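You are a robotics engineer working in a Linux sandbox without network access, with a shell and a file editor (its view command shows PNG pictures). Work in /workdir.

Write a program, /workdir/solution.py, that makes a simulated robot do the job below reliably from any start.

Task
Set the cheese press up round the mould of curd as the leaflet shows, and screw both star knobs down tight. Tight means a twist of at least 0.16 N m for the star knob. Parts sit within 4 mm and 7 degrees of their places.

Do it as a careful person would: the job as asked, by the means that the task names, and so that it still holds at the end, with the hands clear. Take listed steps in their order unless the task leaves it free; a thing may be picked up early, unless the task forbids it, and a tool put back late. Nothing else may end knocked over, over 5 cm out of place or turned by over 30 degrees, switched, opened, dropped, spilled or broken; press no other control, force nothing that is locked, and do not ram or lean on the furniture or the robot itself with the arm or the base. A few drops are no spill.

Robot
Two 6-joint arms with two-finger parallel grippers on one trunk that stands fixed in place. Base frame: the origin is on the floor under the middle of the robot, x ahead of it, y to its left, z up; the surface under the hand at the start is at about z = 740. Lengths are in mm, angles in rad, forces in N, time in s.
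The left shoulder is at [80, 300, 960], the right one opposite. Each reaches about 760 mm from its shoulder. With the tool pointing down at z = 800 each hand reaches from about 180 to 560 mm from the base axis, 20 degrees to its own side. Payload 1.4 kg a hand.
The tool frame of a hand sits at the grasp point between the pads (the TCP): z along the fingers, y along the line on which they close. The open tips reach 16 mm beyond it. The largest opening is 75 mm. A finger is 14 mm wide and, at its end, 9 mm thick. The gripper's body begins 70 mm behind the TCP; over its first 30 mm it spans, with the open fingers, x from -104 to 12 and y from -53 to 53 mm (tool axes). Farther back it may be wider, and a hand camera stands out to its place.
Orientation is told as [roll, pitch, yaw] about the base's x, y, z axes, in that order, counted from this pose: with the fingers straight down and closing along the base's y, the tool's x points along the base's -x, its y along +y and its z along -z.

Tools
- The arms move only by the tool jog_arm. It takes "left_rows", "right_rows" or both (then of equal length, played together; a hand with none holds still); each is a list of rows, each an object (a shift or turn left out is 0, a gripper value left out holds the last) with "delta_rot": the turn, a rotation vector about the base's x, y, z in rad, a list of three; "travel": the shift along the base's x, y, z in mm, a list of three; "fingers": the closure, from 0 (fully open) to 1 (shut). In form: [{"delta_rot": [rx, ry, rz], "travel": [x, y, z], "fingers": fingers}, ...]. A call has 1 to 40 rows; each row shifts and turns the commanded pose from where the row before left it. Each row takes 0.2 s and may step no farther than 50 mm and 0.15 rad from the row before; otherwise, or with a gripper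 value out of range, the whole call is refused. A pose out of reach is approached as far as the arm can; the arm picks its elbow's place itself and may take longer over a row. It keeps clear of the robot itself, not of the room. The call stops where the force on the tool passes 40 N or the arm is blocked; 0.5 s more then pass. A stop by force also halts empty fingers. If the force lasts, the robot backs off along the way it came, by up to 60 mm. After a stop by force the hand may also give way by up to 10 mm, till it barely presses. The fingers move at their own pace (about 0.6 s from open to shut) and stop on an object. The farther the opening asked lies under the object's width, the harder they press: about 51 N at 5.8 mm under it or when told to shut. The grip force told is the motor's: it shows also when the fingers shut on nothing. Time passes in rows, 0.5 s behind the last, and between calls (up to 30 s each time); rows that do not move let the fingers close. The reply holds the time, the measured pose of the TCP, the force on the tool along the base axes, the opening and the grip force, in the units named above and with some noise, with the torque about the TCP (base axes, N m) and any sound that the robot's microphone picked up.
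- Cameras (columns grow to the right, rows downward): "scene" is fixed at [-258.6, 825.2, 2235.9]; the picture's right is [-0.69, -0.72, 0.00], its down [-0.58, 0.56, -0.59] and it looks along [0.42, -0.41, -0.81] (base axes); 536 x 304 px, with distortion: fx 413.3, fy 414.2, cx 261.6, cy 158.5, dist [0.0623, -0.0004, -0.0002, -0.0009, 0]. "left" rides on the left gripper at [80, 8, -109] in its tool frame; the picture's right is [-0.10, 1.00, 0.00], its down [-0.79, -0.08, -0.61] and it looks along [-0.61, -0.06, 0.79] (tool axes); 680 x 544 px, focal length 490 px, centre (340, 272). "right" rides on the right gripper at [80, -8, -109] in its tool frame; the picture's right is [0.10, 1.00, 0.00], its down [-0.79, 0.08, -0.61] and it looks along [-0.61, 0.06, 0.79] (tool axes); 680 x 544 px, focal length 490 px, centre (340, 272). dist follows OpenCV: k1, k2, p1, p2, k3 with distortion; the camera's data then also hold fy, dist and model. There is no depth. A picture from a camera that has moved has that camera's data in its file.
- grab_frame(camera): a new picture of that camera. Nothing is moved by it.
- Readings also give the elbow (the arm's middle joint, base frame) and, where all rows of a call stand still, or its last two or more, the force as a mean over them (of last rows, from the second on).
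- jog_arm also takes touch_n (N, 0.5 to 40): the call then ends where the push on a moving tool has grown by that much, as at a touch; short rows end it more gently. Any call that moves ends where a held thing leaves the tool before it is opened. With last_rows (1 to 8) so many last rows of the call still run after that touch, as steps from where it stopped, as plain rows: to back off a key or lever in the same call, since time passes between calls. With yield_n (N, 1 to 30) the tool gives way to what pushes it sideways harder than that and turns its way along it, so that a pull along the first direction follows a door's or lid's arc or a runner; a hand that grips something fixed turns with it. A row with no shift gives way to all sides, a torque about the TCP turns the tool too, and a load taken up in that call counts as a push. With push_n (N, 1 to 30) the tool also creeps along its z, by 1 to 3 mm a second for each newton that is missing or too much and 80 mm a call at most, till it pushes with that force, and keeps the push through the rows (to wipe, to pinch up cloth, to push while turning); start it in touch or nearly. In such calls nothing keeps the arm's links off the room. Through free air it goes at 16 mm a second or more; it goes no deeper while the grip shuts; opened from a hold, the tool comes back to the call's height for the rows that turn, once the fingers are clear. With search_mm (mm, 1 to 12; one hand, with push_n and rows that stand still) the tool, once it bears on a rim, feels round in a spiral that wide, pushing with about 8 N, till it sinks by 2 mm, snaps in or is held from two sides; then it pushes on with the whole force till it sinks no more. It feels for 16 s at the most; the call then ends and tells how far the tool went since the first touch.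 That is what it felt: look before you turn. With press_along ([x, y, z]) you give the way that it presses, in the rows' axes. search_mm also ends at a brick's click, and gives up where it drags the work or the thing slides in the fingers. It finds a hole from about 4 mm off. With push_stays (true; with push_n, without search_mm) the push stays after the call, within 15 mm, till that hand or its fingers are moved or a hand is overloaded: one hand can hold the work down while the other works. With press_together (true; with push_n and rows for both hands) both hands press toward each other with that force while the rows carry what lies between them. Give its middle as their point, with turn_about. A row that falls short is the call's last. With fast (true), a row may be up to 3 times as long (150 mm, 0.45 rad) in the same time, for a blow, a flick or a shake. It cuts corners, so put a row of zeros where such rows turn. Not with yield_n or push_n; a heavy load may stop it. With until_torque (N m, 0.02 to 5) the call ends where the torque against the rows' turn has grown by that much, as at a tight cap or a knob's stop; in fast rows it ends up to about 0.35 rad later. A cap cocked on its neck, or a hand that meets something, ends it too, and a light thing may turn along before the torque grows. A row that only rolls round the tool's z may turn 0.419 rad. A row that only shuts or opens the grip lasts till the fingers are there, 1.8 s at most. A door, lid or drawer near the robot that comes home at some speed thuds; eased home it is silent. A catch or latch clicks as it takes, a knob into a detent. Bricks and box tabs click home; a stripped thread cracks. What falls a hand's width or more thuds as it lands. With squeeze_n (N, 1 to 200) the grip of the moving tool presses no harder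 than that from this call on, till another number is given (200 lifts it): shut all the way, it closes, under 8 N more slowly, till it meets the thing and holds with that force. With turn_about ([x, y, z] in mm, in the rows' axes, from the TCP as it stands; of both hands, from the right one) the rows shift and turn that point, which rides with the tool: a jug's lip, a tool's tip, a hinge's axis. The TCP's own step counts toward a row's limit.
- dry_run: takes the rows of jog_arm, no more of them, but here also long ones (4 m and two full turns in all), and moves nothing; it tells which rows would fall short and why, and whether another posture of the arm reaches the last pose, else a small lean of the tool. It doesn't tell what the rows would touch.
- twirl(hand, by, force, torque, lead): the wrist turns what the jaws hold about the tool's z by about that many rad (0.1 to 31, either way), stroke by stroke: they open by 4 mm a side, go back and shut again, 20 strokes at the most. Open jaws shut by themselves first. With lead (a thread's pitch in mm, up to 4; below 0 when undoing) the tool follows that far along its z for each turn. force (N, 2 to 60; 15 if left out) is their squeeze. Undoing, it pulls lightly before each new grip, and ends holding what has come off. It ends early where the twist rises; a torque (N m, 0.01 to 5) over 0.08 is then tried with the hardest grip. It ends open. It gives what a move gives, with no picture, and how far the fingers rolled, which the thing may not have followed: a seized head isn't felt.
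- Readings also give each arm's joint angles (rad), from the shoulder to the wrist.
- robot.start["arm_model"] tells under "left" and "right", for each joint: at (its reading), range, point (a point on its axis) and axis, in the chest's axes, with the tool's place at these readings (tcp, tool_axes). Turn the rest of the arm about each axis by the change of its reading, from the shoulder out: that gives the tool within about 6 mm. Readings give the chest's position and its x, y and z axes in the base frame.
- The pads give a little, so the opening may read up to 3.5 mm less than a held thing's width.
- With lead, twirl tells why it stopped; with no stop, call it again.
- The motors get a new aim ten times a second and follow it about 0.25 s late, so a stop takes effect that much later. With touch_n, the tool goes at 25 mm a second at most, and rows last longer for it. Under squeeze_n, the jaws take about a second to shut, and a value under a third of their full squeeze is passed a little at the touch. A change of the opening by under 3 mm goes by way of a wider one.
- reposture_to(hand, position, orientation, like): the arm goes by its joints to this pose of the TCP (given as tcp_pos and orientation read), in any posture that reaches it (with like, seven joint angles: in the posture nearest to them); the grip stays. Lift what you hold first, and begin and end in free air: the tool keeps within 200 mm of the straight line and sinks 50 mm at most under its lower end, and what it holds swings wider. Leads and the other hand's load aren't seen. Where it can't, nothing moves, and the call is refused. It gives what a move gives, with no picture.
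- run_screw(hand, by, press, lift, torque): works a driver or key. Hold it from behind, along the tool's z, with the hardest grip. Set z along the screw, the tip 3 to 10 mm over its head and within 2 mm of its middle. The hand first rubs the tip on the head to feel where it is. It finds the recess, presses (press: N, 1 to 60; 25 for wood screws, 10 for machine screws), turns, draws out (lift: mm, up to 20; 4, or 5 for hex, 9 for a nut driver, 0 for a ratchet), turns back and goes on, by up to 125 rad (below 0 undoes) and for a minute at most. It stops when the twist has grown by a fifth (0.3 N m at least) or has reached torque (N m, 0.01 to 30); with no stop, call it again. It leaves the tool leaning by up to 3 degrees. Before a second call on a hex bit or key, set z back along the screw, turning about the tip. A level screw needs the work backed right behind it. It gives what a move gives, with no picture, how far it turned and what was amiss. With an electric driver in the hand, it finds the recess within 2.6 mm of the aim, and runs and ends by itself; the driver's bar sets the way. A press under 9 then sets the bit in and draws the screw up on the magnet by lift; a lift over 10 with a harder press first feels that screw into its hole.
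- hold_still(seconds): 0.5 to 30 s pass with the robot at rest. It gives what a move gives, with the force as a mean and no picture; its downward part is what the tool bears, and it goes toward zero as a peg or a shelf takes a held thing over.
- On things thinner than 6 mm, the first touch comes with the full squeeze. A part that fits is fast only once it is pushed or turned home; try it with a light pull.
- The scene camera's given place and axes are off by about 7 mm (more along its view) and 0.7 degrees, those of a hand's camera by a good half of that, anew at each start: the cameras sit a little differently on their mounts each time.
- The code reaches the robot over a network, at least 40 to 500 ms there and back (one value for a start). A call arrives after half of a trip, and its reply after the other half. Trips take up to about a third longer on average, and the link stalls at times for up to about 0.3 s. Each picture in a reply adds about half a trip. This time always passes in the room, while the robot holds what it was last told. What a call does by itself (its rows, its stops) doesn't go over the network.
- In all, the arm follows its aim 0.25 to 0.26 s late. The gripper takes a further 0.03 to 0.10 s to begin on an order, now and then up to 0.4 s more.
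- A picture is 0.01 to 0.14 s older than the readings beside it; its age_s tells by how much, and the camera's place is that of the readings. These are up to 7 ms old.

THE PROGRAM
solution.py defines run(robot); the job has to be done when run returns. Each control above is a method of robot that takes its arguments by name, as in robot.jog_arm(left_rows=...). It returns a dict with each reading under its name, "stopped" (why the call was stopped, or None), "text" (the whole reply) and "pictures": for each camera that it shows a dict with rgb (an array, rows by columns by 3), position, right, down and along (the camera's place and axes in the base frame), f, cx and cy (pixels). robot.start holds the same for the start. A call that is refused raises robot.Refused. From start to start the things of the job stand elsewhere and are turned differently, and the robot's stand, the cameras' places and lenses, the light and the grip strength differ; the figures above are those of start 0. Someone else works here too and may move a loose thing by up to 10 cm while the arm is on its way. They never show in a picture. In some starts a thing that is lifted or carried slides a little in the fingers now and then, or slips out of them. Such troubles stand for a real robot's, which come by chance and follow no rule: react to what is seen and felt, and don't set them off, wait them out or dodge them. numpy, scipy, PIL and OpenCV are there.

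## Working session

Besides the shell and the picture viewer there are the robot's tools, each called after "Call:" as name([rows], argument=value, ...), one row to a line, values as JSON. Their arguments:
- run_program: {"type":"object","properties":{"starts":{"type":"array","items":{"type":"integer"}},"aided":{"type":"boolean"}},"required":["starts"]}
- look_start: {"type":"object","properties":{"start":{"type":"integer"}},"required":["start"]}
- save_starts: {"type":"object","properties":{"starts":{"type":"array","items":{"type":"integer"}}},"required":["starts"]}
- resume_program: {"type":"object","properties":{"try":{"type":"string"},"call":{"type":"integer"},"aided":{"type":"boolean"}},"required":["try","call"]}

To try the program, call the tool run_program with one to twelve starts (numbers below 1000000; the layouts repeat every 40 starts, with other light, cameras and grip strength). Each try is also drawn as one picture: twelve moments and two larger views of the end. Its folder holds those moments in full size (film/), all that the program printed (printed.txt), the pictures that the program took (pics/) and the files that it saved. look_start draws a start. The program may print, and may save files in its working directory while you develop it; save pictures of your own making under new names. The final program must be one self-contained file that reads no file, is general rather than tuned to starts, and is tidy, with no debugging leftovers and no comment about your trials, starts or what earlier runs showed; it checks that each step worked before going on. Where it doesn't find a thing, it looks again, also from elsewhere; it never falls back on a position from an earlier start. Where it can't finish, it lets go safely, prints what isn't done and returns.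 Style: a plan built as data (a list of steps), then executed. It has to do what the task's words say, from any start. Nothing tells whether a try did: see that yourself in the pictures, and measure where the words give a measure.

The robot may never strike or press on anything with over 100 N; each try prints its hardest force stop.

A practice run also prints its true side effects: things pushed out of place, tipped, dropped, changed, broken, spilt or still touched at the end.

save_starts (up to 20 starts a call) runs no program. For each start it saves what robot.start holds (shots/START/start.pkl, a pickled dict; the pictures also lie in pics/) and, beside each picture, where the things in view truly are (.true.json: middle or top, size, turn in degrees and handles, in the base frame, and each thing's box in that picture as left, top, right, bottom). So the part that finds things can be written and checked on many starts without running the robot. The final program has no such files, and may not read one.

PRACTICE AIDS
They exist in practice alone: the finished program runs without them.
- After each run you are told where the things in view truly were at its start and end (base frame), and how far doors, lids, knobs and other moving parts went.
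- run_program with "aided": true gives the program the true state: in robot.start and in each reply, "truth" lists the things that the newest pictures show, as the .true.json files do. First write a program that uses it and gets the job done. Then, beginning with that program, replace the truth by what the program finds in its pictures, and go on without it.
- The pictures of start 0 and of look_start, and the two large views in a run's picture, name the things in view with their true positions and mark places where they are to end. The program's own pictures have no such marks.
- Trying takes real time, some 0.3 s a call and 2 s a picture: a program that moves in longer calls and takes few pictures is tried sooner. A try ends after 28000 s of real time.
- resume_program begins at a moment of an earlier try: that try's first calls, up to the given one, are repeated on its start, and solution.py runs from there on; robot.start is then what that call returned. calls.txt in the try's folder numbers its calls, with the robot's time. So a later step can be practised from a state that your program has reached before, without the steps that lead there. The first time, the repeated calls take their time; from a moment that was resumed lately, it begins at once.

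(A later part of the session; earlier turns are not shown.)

```bash
cd /workdir; cat src/d_vision.py src/e_calib.py src/f_find.py
```

```text
# ---------------------------------------------------------------- pictures

EDGE_CONTRAST = 2.0
OPPONENT_COLOURS = np.array([[33, 34, 33], [110, -110, 0], [55, 55, -110]], np.float32)


def sample(image, pixels):
    pixels = np.asarray(pixels, np.float32)
    if pixels.ndim == 2:
        return sample(image, pixels[:, None])[:, 0]
    return cv2.remap(image, pixels[..., 0], pixels[..., 1], cv2.INTER_LINEAR)


def table_grey(rgb):
    """The colour of the bare table in a picture that shows much of it."""
    colours = rgb[::4, ::4].reshape(-1, 3) + 4.0
    colours = colours[(colours.mean(1) > 70) & (colours.mean(1) < 235)]
    tints, tint = np.log(colours[:, [0, 2]] / colours[:, [1]]), np.array([0.03, -0.04])
    for spread in (0.15, 0.1, 0.06):
        near = np.linalg.norm(tints - tint, axis=1) < spread
        tint = np.median(tints[near], axis=0)
    return np.median(colours[near, 1]) * np.exp([tint[0], 0, tint[1]])


def with_red_restored(balanced, rgb):
    """Where the red is burnt out, warm colours look too yellow; gives them back their share of it."""
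    red, green, blue = balanced.transpose(2, 0, 1)
    return np.dstack([np.where(rgb[..., 0] > 249, np.maximum(red, blue + 1.7 * (green - blue)), red), green, blue])


def in_colour(hsv, colour):
    return cv2.inRange(hsv, *zip(*np.array(colour, float))) // 255


class View:
    """A hand camera's picture, with the readings that place it."""

    def __init__(self, picture, model, joints, opening, grey):
        self.model, self.joints, self.opening = model, joints, opening
        self.focal, self.centre = picture["f"], np.array([picture["cx"], picture["cy"]]) - 0.5
        balanced = (picture["rgb"] / grey).astype(np.float32)
        self.hsv = cv2.cvtColor(cv2.blur(with_red_restored(balanced, picture["rgb"]), (3, 3)), cv2.COLOR_RGB2HSV)
        self.tones = cv2.transform(np.sqrt(cv2.GaussianBlur(balanced, (0, 0), 0.7) + 0.05), OPPONENT_COLOURS)
        self.place()

    def place(self, margin=4):
        """Takes the camera's pose from the arm's model and masks the gripper."""
        self.tool = self.model.true_tool(self.joints)
        self.camera = self.tool @ self.model.mount
        covered = np.zeros(self.hsv.shape[:2], np.uint8)
        for piece in gripper_pieces(self.model.side, self.opening):
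            hull = cv2.convexHull(self.project(self.tool.world(piece)).round().astype(np.int32))
            cv2.fillConvexPoly(covered, hull, 1)
        covered[-30:] = 1
        self.free = 1 - cv2.dilate(covered, np.ones((2 * margin + 1,) * 2, np.uint8)).astype(np.float32)
        self.in_front = []

    def unmasked(self):
        view = copy(self)
        view.free = np.ones_like(self.free)
        return view

    def between_fingers(self):
        """The same view for a thing in the grip, which may stand before the fingers as well as behind them."""
        view, pieces = self.unmasked(), gripper_pieces(self.model.side, self.opening + 3)
        view.in_front = [Body(Shape([Hull(piece) for piece in pieces], []), self.tool)]
        return view

    def project(self, points, camera=None):
        ahead = (camera or self.camera).local(points)
        return self.focal * ahead[..., :2] / np.maximum(ahead[..., 2:], 1) + self.centre

    def on_level(self, pixels, z):
        """Where the rays of these pixels meet the height z."""
        flat = (np.asarray(pixels, float) - self.centre) / self.focal
        rays = np.concatenate([flat, np.ones_like(flat[..., :1])], axis=-1) @ self.camera.R.T
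        return self.camera.p + rays * (z - self.camera.p[2]) / np.minimum(rays[..., 2:], -1e-3)

    def shows(self, points, others=()):
        seen = sample(self.free, self.project(points)) > 0.99
        for body in (*others, *self.in_front):
            seen &= ~body.hides(self.camera.p, points)
        return seen

    def outline(self, body, others=()):
        """The body's edge samples in sight: points, pixels, normals in the picture, weights."""
        edges = body.shape.edges(body.pose.local(self.camera.p))
        edges = edges[self.shows(body.pose.world(edges[:, :3]), [body, *others])]
        points = body.pose.world(edges[:, :3])
        pixels = self.project(points)
        along = self.project(points + 0.1 * edges[:, 3:6] @ body.pose.R.T) - pixels
        return points, pixels, unit(along[:, ::-1] * [-1, 1] + 1e-12), edges[:, 6]

    def nearest_edges(self, pixels, normals, blur):
        """How far along each normal the likeliest edge lies, and how clear it is (0 to 1)."""
        reach = np.ceil(2.5 * blur) + 1
        offsets = np.arange(-reach, reach + 0.1, 0.5)
        lines = pixels[:, None] + offsets[:, None] * normals[:, None]
        beside = (normals[:, ::-1] * [1, -1])[:, None]
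        tones = sum(sample(self.tones, lines + k * beside) for k in (-1.5, 0, 1.5)) / 3
        step = np.linalg.norm(tones[:, 2:] - tones[:, :-2], axis=2)
        before, middle, after = step[:, :-2], step[:, 1:-1], step[:, 2:]
        peaks = (middle >= before) & (middle > after) & (sample(self.free, lines)[:, 2:-2] > 0.99)
        clear = peaks * middle ** 2 / (middle ** 2 + EDGE_CONTRAST ** 2)
        fine = offsets[2:-2] + 0.25 * np.clip((before - after) / np.minimum(before - 2 * middle + after, -1e-6), -1, 1)
        best = np.arange(len(pixels)), (clear * np.exp(-0.5 * (offsets[2:-2] / (1.5 * blur)) ** 2)).argmax(1)
        return fine[best], clear[best]

    def on_edges(self, pixels, normals, weights, blur=1.0):
        """For each try (a column of pixels), the share of an outline that lies on edges."""
        smooth, across = cv2.GaussianBlur(self.tones, (0, 0), blur), normals[:, None].astype(np.float32)
        step = sample(smooth, pixels + across) - sample(smooth, pixels - across)
        step, counted = np.einsum("ijk,ijk->ij", step, step) * blur / 4, sample(self.free, pixels) * weights[:, None]
        return (counted * step / (step + EDGE_CONTRAST ** 2)).sum(0) / (counted.sum(0) + 0.15 * weights.sum())


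@dataclass
class Match:
    pose: Pose
    score: float  # the share of the outline in sight that lies on edges
    samples: int  # how much of the outline is in sight
    stray: float = 0.0  # how unlikely the pose was beforehand

    @property
    def merit(self):
        return self.score - 0.008 * self.stray


def fit(view, body, spread, others=(), frame=None, start=None):
    """Lays a body's outline on a picture's edges.

    spread tells how far the body may be off: three shifts and three turns in frame (the base's axes at the
    body if left out). The search begins at the pose start.
    """
    frame = frame or Pose(body.pose.p, np.eye(3))
    first = frame.inverse() @ (start or body.pose) @ body.pose.inverse() @ frame
    prior, x = np.diag(np.maximum(spread, 1e-6) ** -2.0), np.r_[first.p, rotvec(first.R)]

    def moved():
        return frame @ Pose(x[:3], turn(x[3:])) @ frame.inverse() @ body.pose

    for blur in (5, 3.5, 2.5, 1.5, 1, 1)[bool(start):]:
        points, pixels, normals, weights = view.outline(Body(body.shape, moved()), others)
        if len(points) < 6:
            return Match(body.pose, 0.0, 0)
        gaps, clear = view.nearest_edges(pixels, normals, blur)
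        slope = np.stack([((view.project(points + 0.01 * axis) - pixels) * normals).sum(1) * 100
                          for axis in frame.R.T], axis=1)
        slope, change = np.c_[slope, np.cross(frame.local(points) - x[:3], slope)], np.zeros(6)
        for tolerance in (1, 0.7, 0.5, 0.5):
            trust = weights * clear / (1 + ((gaps - slope @ change) / (tolerance * blur)) ** 2) ** 2 / (2 * blur) ** 2
            change = np.linalg.solve(slope.T @ (slope * trust[:, None]) + prior, slope.T @ (trust * gaps) - prior @ x)
        x = x + change
    agrees = np.abs(gaps - slope @ change) < 1.2
    return Match(moved(), float((weights * clear * agrees).sum() / weights.sum()), len(points), x @ prior @ x)


def likely_starts(view, body, spread, others, frame, colour, count):
    """Tries a body's outline at many poses within spread; returns the best few, each with how well it fits."""
    frame, outline = frame or Pose(body.pose.p, np.eye(3)), view.outline(body, others)
    if len(outline[0]) < 6:
        return []
    points, _, normals, weights = (column[::len(column) // 90 + 1] for column in outline)
    moves = np.random.default_rng(0).normal(size=(700 * count, 6))
    likely, moves = -0.004 * (moves ** 2).sum(1), moves * spread
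    turns = Rotation.from_rotvec(moves[:, 3:]).as_matrix()
    pixels = view.project(frame.world((turns @ frame.local(points).T).transpose(2, 0, 1) + moves[:, :3]))
    pixels, starts = pixels.astype(np.float32), []
    likely += view.on_edges(pixels, normals, weights, np.clip(pixels[0].std(0).mean() / 7, 1, 2.5))
    if colour:
        likely += 0.4 * sample(in_colour(view.hsv, colour), 0.9 * pixels + 0.1 * pixels.mean(0)).mean(0)
    for _ in range(count):
        k = likely.argmax()
        starts.append((likely[k], body, frame @ Pose(moves[k, :3], turns[k]) @ frame.inverse() @ body.pose))
        likely[np.abs(pixels[::8] - pixels[::8, [k]]).mean((0, 2)) < 2.5] = -np.inf
    return starts


def fit_widely(view, shape, guesses, spread, others=(), frame=None, colour=None, count=5):
    """Like fit, for a thing that may be off by much more than the width of its edges; returns several matches."""
    bodies = [Body(shape, guess) for guess in guesses]
    edges = bodies[0].pose.world(shape.edges(bodies[0].pose.local(view.camera.p))[:, :3])
    cloud = edges + np.random.default_rng(0).normal(size=edges.shape) * max(spread[:3])
    others = [other for other in others if other.hides(view.camera.p, np.vstack([edges, cloud])).any()]
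    starts = [start for body in bodies
              for start in likely_starts(view, body, spread, others, frame, colour, max(count // len(bodies), 2))]
    starts = sorted(starts, key=lambda start: -start[0])[:count] + [(0, bodies[0], None)]
    return [fit(view, body, spread, others, frame, start) for _, body, start in starts]


# ---------------------------------------------------------------- calibration on the press

@dataclass(eq=False)
class Sighting:
    """Pixels at which a view shows known points of the press, or of the fingers."""
    view: View
    points: np.ndarray
    pixels: np.ndarray
    of_press: bool


def sighting(view, body, frame, of_press):
    points, pixels = view.outline(body)[:2]
    some = np.linspace(0, len(points) - 1, 24).astype(int)
    return Sighting(view, frame.local(points[some]), pixels[some], of_press)


def sight_fingers(view):
    """A list with the sighting of the open fingers in a picture; empty if they are not plain to see."""
    view, fingers = view.unmasked(), finger_shape(view.opening)
    best = max(fit_widely(view, fingers, [view.tool], [6] * 3 + [0.004] * 3, count=12), key=lambda match: match.score)
    return [sighting(view, Body(fingers, best.pose), best.pose, False)] if best.score > 0.7 else []


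def find_board(view):
    """The rough pose of the press, from the patch of pale wood that is most like its board."""
    wood = cv2.morphologyEx(in_colour(view.hsv, PALE_WOOD), cv2.MORPH_OPEN, np.ones((5, 5)))
    grid = np.stack(np.meshgrid(np.arange(150, 850, 4.0), np.arange(-500, 500, 4.0), TABLE + BOARD[2]), -1)[:, :, 0]
    votes = sample((2 * wood.astype(np.float32) - 1) * view.free, view.project(grid))
    around = np.stack(np.meshgrid(*[np.arange(-136, 137, 4.0)] * 2, 0.0), -1)[:, :, 0]
    best, pose = 700, None
    for yaw in np.arange(-30, 31, 2) * DEG:
        board = (np.abs(around @ yawed(yaw)) < BOARD + 2).all(-1).astype(np.float32)
        total = cv2.filter2D(votes, -1, board, borderType=cv2.BORDER_CONSTANT)
        if total.max() > best:
            best, pose = total.max(), upright(*grid.reshape(-1, 3)[total.argmax(), :2], yaw=yaw)
    return pose


def snap_to_studs(view, pose):
    """Corrects a rough pose of the press by the pegs and screws that dot its board."""
    wood = cv2.morphologyEx(in_colour(view.hsv, PALE_WOOD), cv2.MORPH_OPEN, np.ones((2, 2)))
    count, labels, stats, centres = cv2.connectedComponentsWithStats(1 - wood, connectivity=4)
    dots = {True: [], False: []}
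    for k in np.flatnonzero((stats[:, 4] > 15) & (stats[:, 4] < 900)):
        scale = view.focal / np.linalg.norm(view.on_level(centres[k], TABLE + BOARD[2]) - view.camera.p)
        if 12 < stats[k, 4] / scale ** 2 < 170 and stats[k, 2:4].max() < 20 * scale:
            saturation, value = np.median(view.hsv[labels == k], axis=0)[1:]
            dots[bool(value < 0.65 and saturation > 0.3)].append(centres[k])
    studs = [((*at, BOARD[2] + 5), True) for at in PEGS] + [((*at, BOARD[2]), False) for at in SCREWS]
    spread, x = np.array([15, 15, 12, 0.07, 0.07, 0.07]), np.zeros(6)

    def moved(x):
        return Pose(pose.p + x[:3], turn(x[3:]) @ pose.R)

    for gate in (24, 14, 6):
        pairs = []
        for stud, dark in studs:
            place = moved(x).world(stud)
            gaps = [np.linalg.norm(view.on_level(dot, place[2]) - place) for dot in dots[dark]]
            if min(gaps, default=gate) < gate:
                pairs.append((stud, dots[dark][np.argmin(gaps)]))
        if len(pairs) < 3:
            break
        points, pixels = map(np.array, zip(*pairs))
        x = least_squares(lambda x: np.r_[(view.project(moved(x).world(points)) - pixels).ravel(), x / spread],
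                          x, loss="soft_l1", x_scale=spread).x
    return moved(x)


def sight_press(view, rough):
    """Finds the press in a picture, near a rough pose; None if it is not plain to see."""
    best = max((fit(view, Body(PRESS, pose), [10, 10, 10, 0.07, 0.07, 0.07])
                for pose in (snap_to_studs(view, rough), rough)), key=lambda match: match.score)
    return sighting(view, Body(PRESS, best.pose), best.pose, True) if best.score > 0.74 and best.samples > 110 else None


def calibrate(models, sightings, press):
    """Sets the arms' errors so that all sightings agree; returns the press's pose and each sighting's miss."""
    size = len(ArmModel.SPREAD)

    def misses(x):
        for k, model in enumerate(models):
            model.set_errors(x[3 + k * size:3 + (k + 1) * size].copy())
        result = []
        for seen in sightings:
            tool = seen.view.model.true_tool(seen.view.joints)
            frame = upright(x[0], x[1], yaw=x[2]) if seen.of_press else tool
            result.append(seen.view.project(frame.world(seen.points), tool @ seen.view.model.mount) - seen.pixels)
        return np.array(result)

    spread = np.concatenate([[200, 200, 0.5]] + [ArmModel.SPREAD] * len(models))
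    start = np.concatenate([[*press.p[:2], heading(press.R[:, 0])]] + [model.errors for model in models])
    expected = np.concatenate([start[:3]] + [ArmModel.USUAL] * len(models))
    noise = np.array([4.0 if seen.of_press else 1.0 for seen in sightings])[:, None, None]
    x = least_squares(lambda x: np.r_[(misses(x) / noise).ravel(), (x - expected) / spread], start,
                      x_scale=spread, loss="soft_l1", f_scale=1.5, ftol=1e-4).x
    return upright(x[0], x[1], yaw=x[2]), np.sqrt((misses(x) ** 2).sum(2).mean(1))


def find_leaflet(views, press):
    """The pose of the leaflet that stands behind the press."""
    shifts = np.array(list(product(np.arange(60, 150, 2.5), np.arange(-280, 281, 2.5), [0]))) @ press.R.T
    tries = []
    for yaw in np.arange(-6, 7, 1.5) * DEG:
        sheet, total = press @ upright(0, 0, 0, yaw) @ LEAFLET_LEAN, 0
        points, along = sheet.world(LEAFLET.marks[::2, :3]), LEAFLET.marks[::2, 3:6] @ sheet.R.T
        for view in views:
            middle = points + shifts.mean(0)
            normals = unit((view.project(middle + along) - view.project(middle))[:, ::-1] * [-1, 1] + 1e-9)
            total = total + view.on_edges(view.project(points[:, None] + shifts), normals, np.ones(len(points)))
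        tries.append((total.max(), sheet.shifted(shifts[total.argmax()])))
    return max(tries, key=lambda entry: entry[0])[1]


# ---------------------------------------------------------------- finding parts

GRID = 3.0
TABLE_GRID = np.stack(np.meshgrid(np.arange(150, 880, GRID), np.arange(-640, 640, GRID), TABLE), -1)[:, :, 0]


def colour_spots(view, part, others):
    """Rough poses of patches on the table that have the part's colour and size, the likeliest first."""
    length, width, height = part.patch
    pixels = view.project(TABLE_GRID + UP * height)
    seen = sample(view.free, pixels)
    coloured = sample(in_colour(view.hsv, part.colour).astype(np.float32), pixels) * seen
    reach = GRID * np.ceil((length + 24) / GRID)
    around = np.stack(np.meshgrid(*[np.arange(-reach, reach + 1, GRID)] * 2, 0.0), -1)[:, :, 0]
    yaws, scores = np.arange(0, 180, 4 if length > width else 180) * DEG, []
    for yaw in yaws:
        if length > width:
            beyond = (np.abs(around @ yawed(yaw))[..., :2] - [length, width]).max(-1)
        else:
            beyond = np.linalg.norm(around, axis=-1) - width
        inside, rim = beyond < 0, (beyond > 4) & (beyond < 14 + height / 4)
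        kernel = (inside / inside.sum() - 0.9 * rim / rim.sum()).astype(np.float32)
        scores.append(cv2.filter2D(coloured, -1, kernel, borderType=cv2.BORDER_CONSTANT))
    score, spots = np.max(scores, axis=0), []
    for _ in range(10):
        cell = np.unravel_index(score.argmax(), score.shape)
        if score[cell] < 0.3:
            break
        spot = Pose(TABLE_GRID[cell], yawed(yaws[np.argmax([s[cell] for s in scores])]))
        score[np.linalg.norm(TABLE_GRID - spot.p, axis=-1) < length + 12] = 0
        if not any(body.hides(view.camera.p, spot.p[None] + UP * height)[0] for body in others):
            spots.append(spot)
    return spots


def colour_fill(coloured, view, body, others):
    """How much more of the coloured pixels there are within a body's outline than just outside."""
    def filled(pixels):
        return cv2.fillConvexPoly(np.zeros_like(coloured), cv2.convexHull(pixels.round().astype(np.int32)), 1)

    whole = filled(view.project(body.pose.world(body.shape.edges(body.pose.local(view.camera.p))[:, :3])))
    pixels, free = view.outline(body, others)[1], view.free.astype(np.uint8)
    if len(pixels) < 6:
        return 0.0
    inside, outside = filled(pixels), cv2.dilate(whole, np.ones((15, 15))) - cv2.dilate(whole, np.ones((5, 5)))
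    return cv2.mean(coloured, inside & free)[0] - cv2.mean(coloured, outside & free)[0]


def share_in_sight(view, body, others):
    """How much of a body's outline is neither hidden by other things nor outside the picture."""
    points = body.pose.world(body.shape.edges(body.pose.local(view.camera.p))[:, :3])
    return view.shows(points[~body.hides(view.camera.p, points)], others).mean()


def all_ways_round(part, pose):
    """A pose, and those of the same part turned about its axis."""
    count = {SPRING: 8, TRAY: 4, KNOB: 4}.get(part, 1)
    return [spun(pose, part.period * k / count) for k in range(count)]


def resting_spread(part, doubt):
    return [doubt, doubt, min(1 + doubt / 3, 2.5), 0.003, 0.003, {BAR: 0.006 * doubt, SPRING: 0.1}.get(part, 0.1 * part.period)]


def match_part(view, part, guesses, spread, others, frame=None):
    """The best match for a part within spread of the guessed poses; None if the picture does not show it there.

    A part in the grip comes with the frame about which it can swing. The fingers feel that it is there, so a
    clear outline will do without its colour.
    """
    colour, coloured = part is not MOULD and part.colour, in_colour(view.hsv, part.colour)
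    fills = [(colour_fill(coloured, view, Body(part.shape, match.pose), others) if colour else 0.45, match)
             for match in fit_widely(view, part.shape, guesses, spread, others, frame, colour)]
    fill, best = max(fills, key=lambda entry: entry[1].merit + 0.4 * entry[0])
    enough = np.clip(1 - fill, 0.45, 0.65 if frame else 1)
    return best if best.score > enough and best.samples > 15 else None
```

```bash
cd /workdir; cat src/g_room.py src/h_plan.py
```

```text
# ---------------------------------------------------------------- keeping clear of things

def finger_balls():
    """Balls (centre and radius) that fill a finger; y counts from its pad."""
    balls = [(x, y, 16, 0) for x in (-7, 7) for y in (0, 9)] + [(x, y, -56, 6) for x in (2, -95) for y in (8, 21)]
    for z, front, thick in ((11.5, -9, 9), (4, -17, 9), (-4, -24, 9), (-13, -32, 10), (-22, -41, 14), (-32, -54, 17),
                            (-43, -73, 20), (-58, -95, 24)):
        r = thick / 2
        balls += [(x, r, z, r) for x in np.linspace(7 - r, front + r, int((7 - front) / thick + 0.9))]
    return np.array(balls, float)


FINGER_BALLS = finger_balls()
PALM_BALLS = np.array([(x, y, -78, 16) for x in (-4, -25, -46, -67, -88) for y in (-37, -13, 13, 37)]
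                      + [(-44, 0, z, 36) for z in (-115, -155)] + [(-75, y, -102, 19) for y in (-18, 0, 18)]
                      + [(x, 0, -120, 14) for x in (5, 28, 52)], float)
# The wrist's motors: outward, across and down from the knuckle
WRIST_BALLS = np.array([(0, 0, 0, 40), (0, 0, -WRIST, 42), (56, 0, 0, 35)]
                       + [(80, 24 * np.cos(a), 24 * np.sin(a), 12) for a in np.arange(8) * np.pi / 4])


def hand_balls(side, opening):
    fingers = [np.c_[points, FINGER_BALLS[:, 3]] for points in both_fingers(FINGER_BALLS[:, :3], opening)]
    camera = [(85, 8 * SIDES[side] + y, -116, 20) for y in (-8, 8)]
    return np.vstack([*fingers, PALM_BALLS, camera])


def part_balls(part):
    """Balls that fill a part roughly."""
    if part is BAR:
        return np.array([(x, y, 9, 9) for x in np.linspace(-97, 97, 14) for y in (-9, 9)])
    r = min(part.height / 2, 11)
    rim = ring(part.radius - r, 0)[::3, :2] if part.radius > 16 else ring(part.radius - r + 0.1, 0)[::2, :2]
    levels = [r] if part is FOLLOWER else np.linspace(r, part.height - r, int(part.height / 20 + 1))
    return np.array([(*at, z, r) for at in rim for z in levels])


TABLE_TOP = Body(Shape([Box((170, -2000, -40), (2000, 2000, 0))], []), upright(0, 0))
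STAND = Body(Shape([Box((-300, -425, 790), (165, 425, 865)), Box((-300, -380, 790), (125, 380, 1500))], []), ORIGIN)
UNSEEN = Body(Shape([Box((180, -900, 0), (900, 900, 215))], []), upright(0, 0))
UNSEEN_PARTS = Body(Shape([Box((180, -900, 0), (900, 900, 80))], []), upright(0, 0))
# In the press's frame: the wall behind it, and what belongs to the neighbouring jobs on either side.
NEIGHBOURS = Shape([Box((280, -2000, 0), (400, 2000, 900)), Box((-400, 450, 0), (300, 900, 50)),
                    Box((-400, -900, 0), (300, -450, 50)), Box((-300, -900, 0), (300, -720, 200)),
                    Box((0, -900, 0), (200, -450, 300), Pose(np.array([40.0, 0, 0]), turn([0, 27 * DEG, 0])))], [])


@dataclass(eq=False)
class Thing:
    """One of the loose parts, and where it was last seen."""
    part: Part
    pose: Pose
    doubt: float = 1.0
    fitted: bool = False

    @property
    def body(self):
        return Body(self.part.shape, self.pose)

    @property
    def bulk(self):
        return Body(self.part.bulk, self.pose)


class Room:
    def __init__(self):
        self.press, self.fixtures, self.things = None, [STAND, UNSEEN], []
        self.lost = {}  # for each kind of part that was dropped, the spot on the table under which that happened

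    def obstacles(self, without=None):
        return self.fixtures + [thing.bulk for thing in self.things if thing is not without]

    def in_sight(self, without=None):
        fixtures = [body for body in self.fixtures if body.shape is PRESS or body.shape is LEAFLET]
        return fixtures + [thing.body for thing in self.things if thing is not without]

    def loose(self, part):
        return [thing for thing in self.things if thing.part is part and not thing.fitted]

    def lacks(self, part):
        return sum(thing.part is part for thing in self.things) < part.count

    def assembly(self):
        """The press with all that is fitted. What sits on the rods has play, and so tells less about its place."""
        fitted = [thing for thing in self.things if thing.fitted]
        weights = [0.3 if thing.part in (BAR, SPRING, COLLAR, KNOB) else 1 for thing in fitted]
        return Group([Body(PRESS, self.press)] + [thing.body for thing in fitted], [1.5] + weights)

    def is_free(self, part, pose):
        """Whether a part could lie there without being inside something larger."""
        larger = [thing for thing in self.things if thing.part.radius >= part.radius]
        gap = gaps(self.fixtures + [thing.bulk for thing in larger], pose.p[None, None] + UP * 3, np.zeros(1))[0]
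        return gap > 5 and all(np.linalg.norm(thing.pose.p - pose.p) > 1.5 * part.patch[1] for thing in larger)

    def update(self, view, part):
        """Brings the loose things of one kind up to date with a picture."""
        def doubt_at(pose, others):
            share = share_in_sight(view, Body(part.shape, pose), others)
            distance = np.linalg.norm(pose.p - view.camera.p)
            return distance / 120 / share ** 2 if share > 0.45 and distance < 560 else np.inf

        def thing_near(rough, reach, doubt, others):
            match = match_part(view, part, all_ways_round(part, rough), resting_spread(part, reach), others)
            return match and Thing(part, match.pose, doubt * max(0.7 / match.score, 1) ** 3)

        for thing in self.loose(part):
            others = self.in_sight(thing)
            doubt = doubt_at(thing.pose, others)
            if doubt < max(thing.doubt, 4):
                seen = thing_near(thing.pose, min(3 + thing.doubt / 2, 7), doubt, others)
                if seen and (seen.doubt < 1.3 * thing.doubt or np.linalg.norm(seen.pose.p - thing.pose.p) > 2 * doubt):
                    thing.pose, thing.doubt = seen.pose, seen.doubt
                elif not seen and doubt < 4:
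                    self.things.remove(thing)
        found = [thing for thing in self.loose(part) if thing.doubt > 6]
        self.things = [thing for thing in self.things if thing not in found]
        for spot in colour_spots(view, part, self.in_sight()) if self.lacks(part) else []:
            doubt = doubt_at(spot, self.in_sight()) if self.is_free(part, spot) else np.inf
            found.append(doubt < np.inf and thing_near(spot, 7, doubt, self.in_sight()))
        for thing in sorted(filter(None, found), key=lambda thing: thing.doubt):
            if self.lacks(part) and self.is_free(part, thing.pose):
                self.things.append(thing)


def gaps(bodies, centres, radii):
    """For each set of balls, the least gap to the bodies, up to 30."""
    least, radii = np.full(centres.shape[:2], 30.0), np.broadcast_to(radii, centres.shape[:2])
    squares = dot(centres, centres)[..., 0]
    for body in bodies:
        near = squares - 2 * centres @ body.pose.p + body.pose.p @ body.pose.p < (body.shape.reach + 30 + radii) ** 2
        if near.any():
            least[near] = np.minimum(least[near], body.distance(centres[near]) - radii[near])
    return least.min(1)


def slack(model, poses):
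    """For each tool pose, how far the joints stay from their ends; negative where it is out of reach."""
    q = model.joints(stacked(poses))
    return np.c_[q - model.low, JOINT_HIGH - q, q[:, 2] + model.errors[2] - ELBOW_ZERO - 0.2].min(1)


def clearance(model, poses, balls, bodies):
    """For each tool pose, the gap that the arm and the balls riding on the tool leave to the bodies."""
    tools = stacked(poses)
    elbow, wrist, knuckle = model.base.world(forward(model.side, model.true_joints(tools))[1])
    down, across = (knuckle - wrist) / WRIST, unit((knuckle - arm_base(model.side))[:, [1, 0, 2]] * [-1, 1, 0])
    centres = np.hstack([tools.p[:, None] + balls[:, :3] @ tools.R.transpose(0, 2, 1),
                         knuckle[:, None] + WRIST_BALLS[:, :3] @ np.stack([np.cross(down, across), across, down], 1),
                         (0.3 * elbow + 0.7 * wrist)[:, None]])
    return gaps(bodies, centres, np.r_[balls[:, 3], WRIST_BALLS[:, 3], 40])


# ---------------------------------------------------------------- choosing grips and ways

PAD = np.array([-1.0, 0.0, 7.0])  # the middle of the pads' ends, in the tool's frame
TILTS = np.array([-30, -15, 0, 15, 25, 35, 42, 47, 53, 60, 68, 76]) * DEG
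BACK_OFF, HOVER = 50.0, 12.0
KNOB_OPEN, STROKE_GRIP = 56.0, (4, 0, 16)
# Ever shallower pinches at the mould's rim, which reach ever farther: the pads' x and z, and the tilt in degrees
RIM_PINCHES = [(4, 75, 68), (4, 76, 72), (2, 78, 76), (-4, 80, 76)]


def wide_open(part):
    return min(part.width + 24, 75)


def just_open(part):
    return part.width + 10


def grip_pose(spot, tilt):
    axes = tool_axes(0, tilt)
    return Pose(np.array(spot) - axes @ PAD, axes)


def spins(part, for_pick):
    """The turns of a part about its own axis that make no difference."""
    if part is BAR or (for_pick and part in (TRAY, KNOB)):
        leeway = (0,) if part is BAR else (-12, 0, 12)
        return [spin + by * DEG for spin in np.arange(0, 6.28, part.period) for by in leeway]
    return np.arange(0, 360, 10) * DEG


def ways_out(tool):
    """The moves that take open fingers off a part: back along them, slantwise, or straight up."""
    return [-tool.R[:, 2] * BACK_OFF, unit(UP - tool.R[:, 2]) * BACK_OFF, UP * BACK_OFF]


@dataclass
class Option:
    """A pose at which a hand can take or leave a part."""
    cost: float
    tool: Pose
    way_out: np.ndarray


def with_load(balls, part, held):
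    """The hand's balls and those of a part at its pose in the tool's frame."""
    load = part_balls(part)
    return np.vstack([balls, np.c_[held.world(load[:, :3]), load[:, 3]]])


def exit_gap(model, tool, balls, obstacles):
    """The gap on the best straight way from a pose into the open."""
    ways = [UP * 180] + [UP * 40 + 150 * way for way in (np.cross(UP, tool.R[:, 1]), -AHEAD)]
    ends = [tool.shifted(way) for way in ways]
    return max((clearance(model, tool.way_to(end, 16, 1), balls, obstacles).min()
                for end, ease in zip(ends, slack(model, ends)) if ease > 0), default=0)


def best_option(model, room, thing, resting, grip, rise, taking):
    """The cheapest way to have a part in this grip at a resting pose and rise above it; None if there is none."""
    part, obstacles, best = thing.part, room.obstacles(thing), None
    balls = hand_balls(model.side, wide_open(part) if taking else just_open(part))
    tools = [spun(resting, spin) @ grip for spin in spins(part, taking)]
    ease = np.minimum(slack(model, tools), slack(model, [tool.shifted(UP * rise) for tool in tools]))
    q = model.joints(stacked(tools))
    strains = 6 * np.maximum(0.25 - ease, 0) + 0.5 * np.abs(q[:, 4] - np.pi / 2) + 0.1 * np.abs(q[:, 5])
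    reached = [k for k in np.argsort(strains) if ease[k] > 0]
    for k, gap in zip(reached, reached and clearance(model, [tools[k] for k in reached], balls, obstacles)):
        tool, own = tools[k], [TABLE_TOP, Body(part.shape, resting if taking else tools[k] @ grip.inverse())]
        if gap < 3 or (best and best.cost <= strains[k] + 0.2 * max(14 - gap, 0)):
            continue
        gap = min(gap, *clearance(model, [tool.shifted(UP * rise * share) for share in (0.5, 1)], balls, obstacles))
        if gap > 3 and not taking:
            loaded = with_load(balls, part, grip.inverse())
            gap = min(gap, exit_gap(model, tool.shifted(UP * rise), loaded, obstacles))
        for rank, way in enumerate(ways_out(tool) if gap > 3 else []):
            poses = [tool.shifted(way * share) for share in (0, 0.33, 0.66, 1)]
            if slack(model, poses).min() > 0 and clearance(model, poses, balls, own).min() > 0.5:
                least = min(gap, clearance(model, poses[1:], balls, obstacles).min())
                cost = strains[k] + 0.2 * rank + 0.2 * max(14 - least, 0)
                if least > 3 and (not best or cost < best.cost):
                    best = Option(cost, tool, way)
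    return best


@dataclass
class Carry:
    """One hand takes a part in one grip and leaves it somewhere else."""
    cost: float
    manner: tuple  # the side, the spot that is gripped, and the tool's tilt
    take: Option
    leave: Option

    @property
    def side(self):
        return self.manner[0]


def options_at(models, room, thing, resting, rise):
    """A function that tells how a part can be taken or left at a resting pose in each manner."""
    @lru_cache(None)
    def option(side, spot, tilt, taking):
        grip = grip_pose(spot, tilt)
        if thing.part is KNOB and not taking and resting.p[2] > TABLE + BLOCK_TOP:
            if tilt < 40 * DEG or len(turning_room(models[side], room.obstacles(thing), resting.p, grip)) < 8:
                return None
        return best_option(models[side], room, thing, resting, grip, rise, taking)

    return option


def best_carry(part, source, goal, tried):
    """The cheapest carry between two places; what is like the manners already tried costs more."""
    def bother(manner):
        likeness = sum(a == b for other in tried for a, b in zip(manner, other))
        return 0.6 * abs(manner[2] - 20 * DEG) + 0.4 * part.grips.index(manner[1]) + 0.4 * likeness

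    best = None
    for manner in sorted(product(SIDES, part.grips, TILTS), key=bother):
        take = (not best or bother(manner) < best.cost) and source(*manner, True)
        leave = take and goal(*manner, False)
        if leave and (not best or bother(manner) + take.cost + leave.cost < best.cost):
            best = Carry(bother(manner) + take.cost + leave.cost, manner, take, leave)
    return best


def free_spots(room, thing):
    """Resting poses where a part can be set down between two grips, the handiest first."""
    if thing.part is BAR:
        return [room.press @ upright(0, 0, BLOCK_TOP, yaw) for yaw in np.arange(-45, 46, 15) * DEG]
    places = room.press.world(list(product(np.arange(-160, 121, 20), np.arange(-360, 361, 20), [0])))
    gap = gaps(room.obstacles(thing), places[:, None] + UP * 12, np.array([thing.part.radius + 25]))
    score = np.linalg.norm(places - (thing.pose.p + [400, 0, TABLE]) / 2, axis=1) - 5 * gap + np.where(gap < 0, np.inf, 0)
    spots = []
    while len(spots) < 10 and np.isfinite(score.min()):
        spots.append(upright(*places[score.argmin()]))
        score[np.linalg.norm(places - spots[-1].p, axis=1) < 60] = np.inf
    return spots


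def plan_carry(models, room, thing, goal, lift, rise, tried):
    """The next carry that brings a part toward its goal, and where it ends; both None if there is no way."""
    source, end = options_at(models, room, thing, thing.pose, lift), options_at(models, room, thing, goal, rise)
    direct = best_carry(thing.part, source, end, tried)
    cost, best = (direct.cost, (direct, goal)) if direct else (np.inf, (None, None))
    for spot in free_spots(room, thing):
        if cost < 4 + len(tried):
            break
        between = options_at(models, room, thing, spot, 20)
        first = best_carry(thing.part, source, between, tried)
        second = first and best_carry(thing.part, between, end, tried)
        if second and max(first.cost, second.cost) + 1.5 < cost:
            cost, best = max(first.cost, second.cost) + 1.5, (first, spot)
    return best


def plan_pull(models, room, thing):
    """The side, the pinch and the shift by which a mould that stands beyond a firm grip can be slid closer."""
    for (x, z, tilt), side, y in product(RIM_PINCHES, SIDES, (41, -41)):
        model, grip = models[side].stretched(), grip_pose((x, y, z), tilt * DEG)
        option = best_option(model, room, thing, thing.pose, grip, 0, True)
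        balls = with_load(hand_balls(side, just_open(MOULD)), MOULD, grip.inverse())
        inward = unit((arm_base(side) - thing.pose.p) * LEVEL)
        for far, swing in product((80, 50, 30), (0, 25, -25, 50, -50)) if option else []:
            shift = yawed(swing * DEG) @ inward * far
            poses = option.tool.way_to(option.tool.shifted(shift), 10, 1)
            if clearance(model, poses, balls, room.obstacles(thing)).min() > 5:
                return side, option, shift
    return None


def turning_room(model, obstacles, place, grip):
    """The longest run of headings, clockwise, at which a hand can hold a knob at the top of its rod."""
    yaws = np.arange(120, -121, -7.5) * DEG
    tools = [upright(*place + UP * lift, yaw) @ grip for yaw in yaws for lift in (20, 0, -12)]
    fits = (slack(model, tools) > 0.04) & (clearance(model, tools, hand_balls(model.side, KNOB_OPEN), obstacles) > 6)
    best, run = [], []
    for yaw, fit_here in zip(yaws, fits.reshape(-1, 3).all(1)):
        run = run + [yaw] if fit_here else []
        best = max(best, run, key=len)
    return best


def plan_strokes(models, room, knob):
    """The side, grip and headings for the longest strokes that turn a knob by a whole number of lobes."""
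    obstacles, plans = room.obstacles(knob), []
    for side, tilt in product(SIDES, np.array([47, 53, 42, 60, 35, 68]) * DEG):
        grip = grip_pose(STROKE_GRIP, tilt)
        yaws = turning_room(models[side], obstacles, knob.pose.p, grip)
        count = max(count for count in (0, 9, 17) if count <= len(yaws))
        plans.append((count, side, grip, yaws[(len(yaws) - count) // 2:][:count]))
    return max(plans, key=lambda plan: plan[0])[1:]


def corners_round(model, end):
    """Poses above and behind one end of a way, turned as it is or facing away from the shoulder."""
    inward = unit((arm_base(model.side) - end.p) * LEVEL)
    backs = [0 * UP] + [way * far for way in (np.cross(UP, end.R[:, 1]), -AHEAD) for far in (75, 150)]
    facing = wrap(heading(-inward) - heading(end.R[:, 1]) + np.pi / 2)
    places = [end.shifted(UP * up + back) for up in (0, 40, 110, 160, 190) for back in backs]
    return places[1:] + [place.swung(facing, place.p) for place in places]


def corners_between(start, goal, count):
    """Poses strewn round the way between two poses, leaning as these do."""
    chance, between = np.random.default_rng(count), start.way_to(goal, 10, 0.06)
    low, high = np.minimum(start.p, goal.p) - [220, 100, 0], np.maximum(start.p, goal.p) + [30, 100, 240]
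    return [Pose(chance.uniform(low, high), yawed(chance.uniform(-0.8, 0.8)) @ between[k].R)
            for k in chance.integers(len(between), size=count)]


def shortest_way(nodes, passable):
    """The nodes on a short way from the first to the second; steps are only tested when a way needs them."""
    places, axes = np.array([node.p for node in nodes]), np.array([node.R.ravel() for node in nodes])
    angles = np.arccos(np.clip((axes @ axes.T - 1) / 2, -1, 1))
    length, passed = 25 + np.linalg.norm(places[:, None] - places, axis=2) + 80 * angles, set()
    for _ in range(600):
        total, before = dijkstra(length.T, indices=1, return_predecessors=True)
        if not np.isfinite(total[0]):
            break
        way = [0]
        while way[-1] != 1:
            way.append(before[way[-1]])
        for a, b in zip(way, way[1:]):
            poses = [] if (a, b) in passed else nodes[a].way_to(nodes[b], 10, 0.06)
            if poses and not (passable(poses[len(poses) // 8::len(poses) // 4 + 1]).all() and passable(poses).all()):
                length[a, b] = length[b, a] = np.inf
                length[[a, b]] += 8
                break
            passed.add((a, b))
        else:
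            return [nodes[k] for k in way[1:]]
    return None


def route(model, start, goal, balls, bodies):
    """Corners of a way between two tool poses that keeps the balls clear of the bodies; None if there is none."""
    end_gaps, margin = clearance(model, [start, goal], balls, bodies) - 1.5, 16
    least_slack = min(0, *slack(model, [start, goal])) - 0.02

    def passable(poses):
        from_ends = np.linalg.norm(stacked(poses).p[:, None] - [start.p, goal.p], axis=2)
        margins = np.minimum((end_gaps + 0.1 * from_ends).min(1), margin)
        return (slack(model, poses) > least_slack) & (clearance(model, poses, balls, bodies) > margins)

    if passable(start.way_to(goal, 10, 0.06)).all():
        return [goal]
    for count, margin in ((60, 16), (400, 14), (200, 8)):
        corners = corners_round(model, start) + corners_round(model, goal) + corners_between(start, goal, count)
        way = shortest_way([start, goal, *compress(corners, passable(corners))], passable)
        if way:
            return way
    return None


def viewpoints(model, room, point, yaw, tilt, distance, roll, without):
    """Tool poses from which the hand's camera sees a point below the fingertips, the nearest to the wish first."""
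    balls, found = hand_balls(model.side, 75), []
    gaze = np.array([-np.sin(0.37), 0, np.cos(0.37)])
    for swing, lean_by, farther in product(np.arange(-60, 61, 15), (-30, -20, -10, 0, 10, 20, 30), (0, 40, 90, 150)):
        axes = tool_axes(yaw + swing * DEG, tilt + lean_by * DEG, roll)
        tool = Pose(point - axes @ (gaze * (distance + farther) + model.mount.p), axes)
        found.append((abs(swing) + 1.5 * abs(lean_by) + 0.3 * farther, tool))
    for _, tool in sorted(found, key=lambda entry: entry[0]):
        eye = (tool @ model.mount).p
        if (slack(model, [tool])[0] > 0.08 and clearance(model, [tool], balls, room.obstacles() + [TABLE_TOP])[0] > 22
                and not any(body.hides(eye, point[None])[0] for body in room.in_sight(without))):
            yield tool
```

```bash
cd /workdir; cat src/i_hand.py
```

```text
# ---------------------------------------------------------------- one arm

TOUCH = 28  # a rise in the force that the joints' friction alone does not give


class Hand:
    """An arm with its gripper and camera. Its poses are those that the tool truly has."""

    def __init__(self, robot, side, room):
        self.robot, self.side, self.room = robot, side, room
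        self.note(robot.start)
        self.model = ArmModel(side)
        self.grey = table_grey(robot.start["pictures"][side]["rgb"])
        self.load = self.held = None  # the thing in the grip, and its pose in the tool's frame
        self.grip = None  # the tool's pose on that thing, as it was planned
        self.rest = Pose(np.array([330, 390 * SIDES[side], 1010.0]), tool_axes(0, 20 * DEG))

    def note(self, reply):
        axes = Rotation.from_euler("xyz", reply[self.side + "_orientation"]).as_matrix() @ FINGERS_DOWN
        self.reading = Pose(np.array(reply[self.side + "_tcp_pos"], float), axes)
        self.joints, self.opening = joints_for(self.side, self.reading), reply[self.side + "_gripper_width"]

    @property
    def pose(self):
        return self.model.true_tool(self.joints)

    def view_of(self, picture):
        return View(picture, self.model, self.joints, self.opening, self.grey)

    def look(self):
        return self.view_of(self.robot.grab_frame(camera=self.side)["pictures"][self.side])

    def jog(self, rows, **options):
        """Plays rows; returns why they were stopped, if they were."""
        for first in range(0, len(rows), 40):
            try:
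                reply = self.robot.jog_arm(**{self.side + "_rows": rows[first:first + 40]}, **options)
            except self.robot.Refused as refusal:
                raise Trouble(f"a move of the {self.side} hand was refused: {refusal}") from refusal
            self.note(reply)
            if self.load and (self.opening < 0.4 * self.load.part.width or "left the tool" in (reply["stopped"] or "")):
                self.lose_load()
            if reply["stopped"]:
                return reply["stopped"]
        return None

    def lose_load(self):
        thing, self.load = self.load, None
        self.room.things.remove(thing)
        self.room.lost[thing.part] = (self.pose @ self.held).p * LEVEL + UP * TABLE
        raise Trouble(f"the {thing.part.name} slipped out of the {self.side} hand")

    def rows(self, poses, since=None):
        """Rows through the poses. They count from where the tool is, which makes up for its lag, or from since."""
        aims = forward(self.side, self.model.joints(stacked([since or self.pose, *poses])))[0]
        return [{"travel": (aims.p[k + 1] - aims.p[k]).tolist(), "delta_rot": rotvec(aims.R[k + 1] @ aims.R[k].T).tolist()}
                for k in range(len(poses))]

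    def push(self, *corners, step=30, **options):
        """Moves through the corners; returns why it stopped early, if it did."""
        poses = [pose for a, b in zip([self.pose, *corners], corners) for pose in [*a.way_to(b, step, 0.11), b]]
        return self.jog(self.rows(poses), **options)

    def creep(self, goal, step=4, patience=14):
        """Moves gently up or down the vertical through goal, from which something may keep it; returns the miss.

        The joints' friction lets the tool drift, so each step is aimed afresh. Once the tool has been held back by
        patience in all, it eases off.
        """
        strain, way = np.zeros(6), UP * np.sign(self.pose.p[2] - goal.p[2])
        while (self.pose.p - goal.p) @ way > 1.5:
            aim = goal.shifted(way * max((self.pose.p - goal.p) @ way - step, -1))
            if self.push(aim, step=4, touch_n=TOUCH):
                break
            strain, miss = strain + self.model.joints(aim) - self.joints, self.pose.p - goal.p
            if self.off(self.model.true_tool(self.joints + strain)) > patience:
                self.push(self.model.true_tool(self.joints - 0.7 * strain))
                return miss
        return self.pose.p - goal.p

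    def sweep(self, arc, opening, pace=0.14, **options):
        """Sets the fingers and follows an arc from its first pose on; returns why it stopped early, if it did."""
        poses = [pose for a, b in zip(arc, arc[1:]) for pose in a.way_to(b, 30, pace)]
        return self.jog([{"fingers": 1 - opening / 75}, *self.rows(poses, arc[0]), {}], **options)

    def off(self, pose):
        return np.linalg.norm(pose.p - self.pose.p)

    def at_height(self, z):
        return self.pose.shifted(UP * (z - self.pose.p[2]))

    def move(self, *corners, **options):
        """Moves through free air."""
        stopped = self.push(*corners, **options)
        for _ in range(2):
            if not stopped and self.off(corners[-1]) > 7:
                self.push(corners[-1], touch_n=TOUCH)
        if stopped or self.off(corners[-1]) > 12:
            raise Trouble(f"the {self.side} hand was stopped: {stopped or 'something is in its way'}")

    def settle(self, pose, within):
        for _ in range(2):
            if self.off(pose) > within:
                self.move(pose)

    def open_to(self, opening, **options):
        return self.jog([{"fingers": 1 - opening / 75}, {}], **options)

    def travel(self, goal, opening=None):
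        """Takes the hand and its load to a pose by a way that touches nothing."""
        balls = hand_balls(self.side, self.opening)
        if self.load:
            balls = with_load(balls, self.load.part, self.held)
        corners = route(self.model, self.pose, goal, balls, self.room.obstacles(self.load) + [TABLE_TOP])
        if not corners:
            raise Trouble(f"the {self.side} hand has no clear way")
        self.move(*corners, step=25 if self.load else 38)
        if opening and not self.load and abs(opening - self.opening) > 1:
            self.open_to(opening)

    def look_at(self, point, yaw, tilt, distance, roll=0.0, without=None):
        """A view of a point, as near as may be from the wished direction; None if the arm has none."""
        for tool in islice(viewpoints(self.model, self.room, point, yaw, tilt, distance, roll, without), 3):
            try:
                self.travel(tool, 75)
                return self.look()
            except Trouble:
                continue
        return None

    def park(self):
        if self.off(self.rest) > 30:
            self.travel(self.rest)
```

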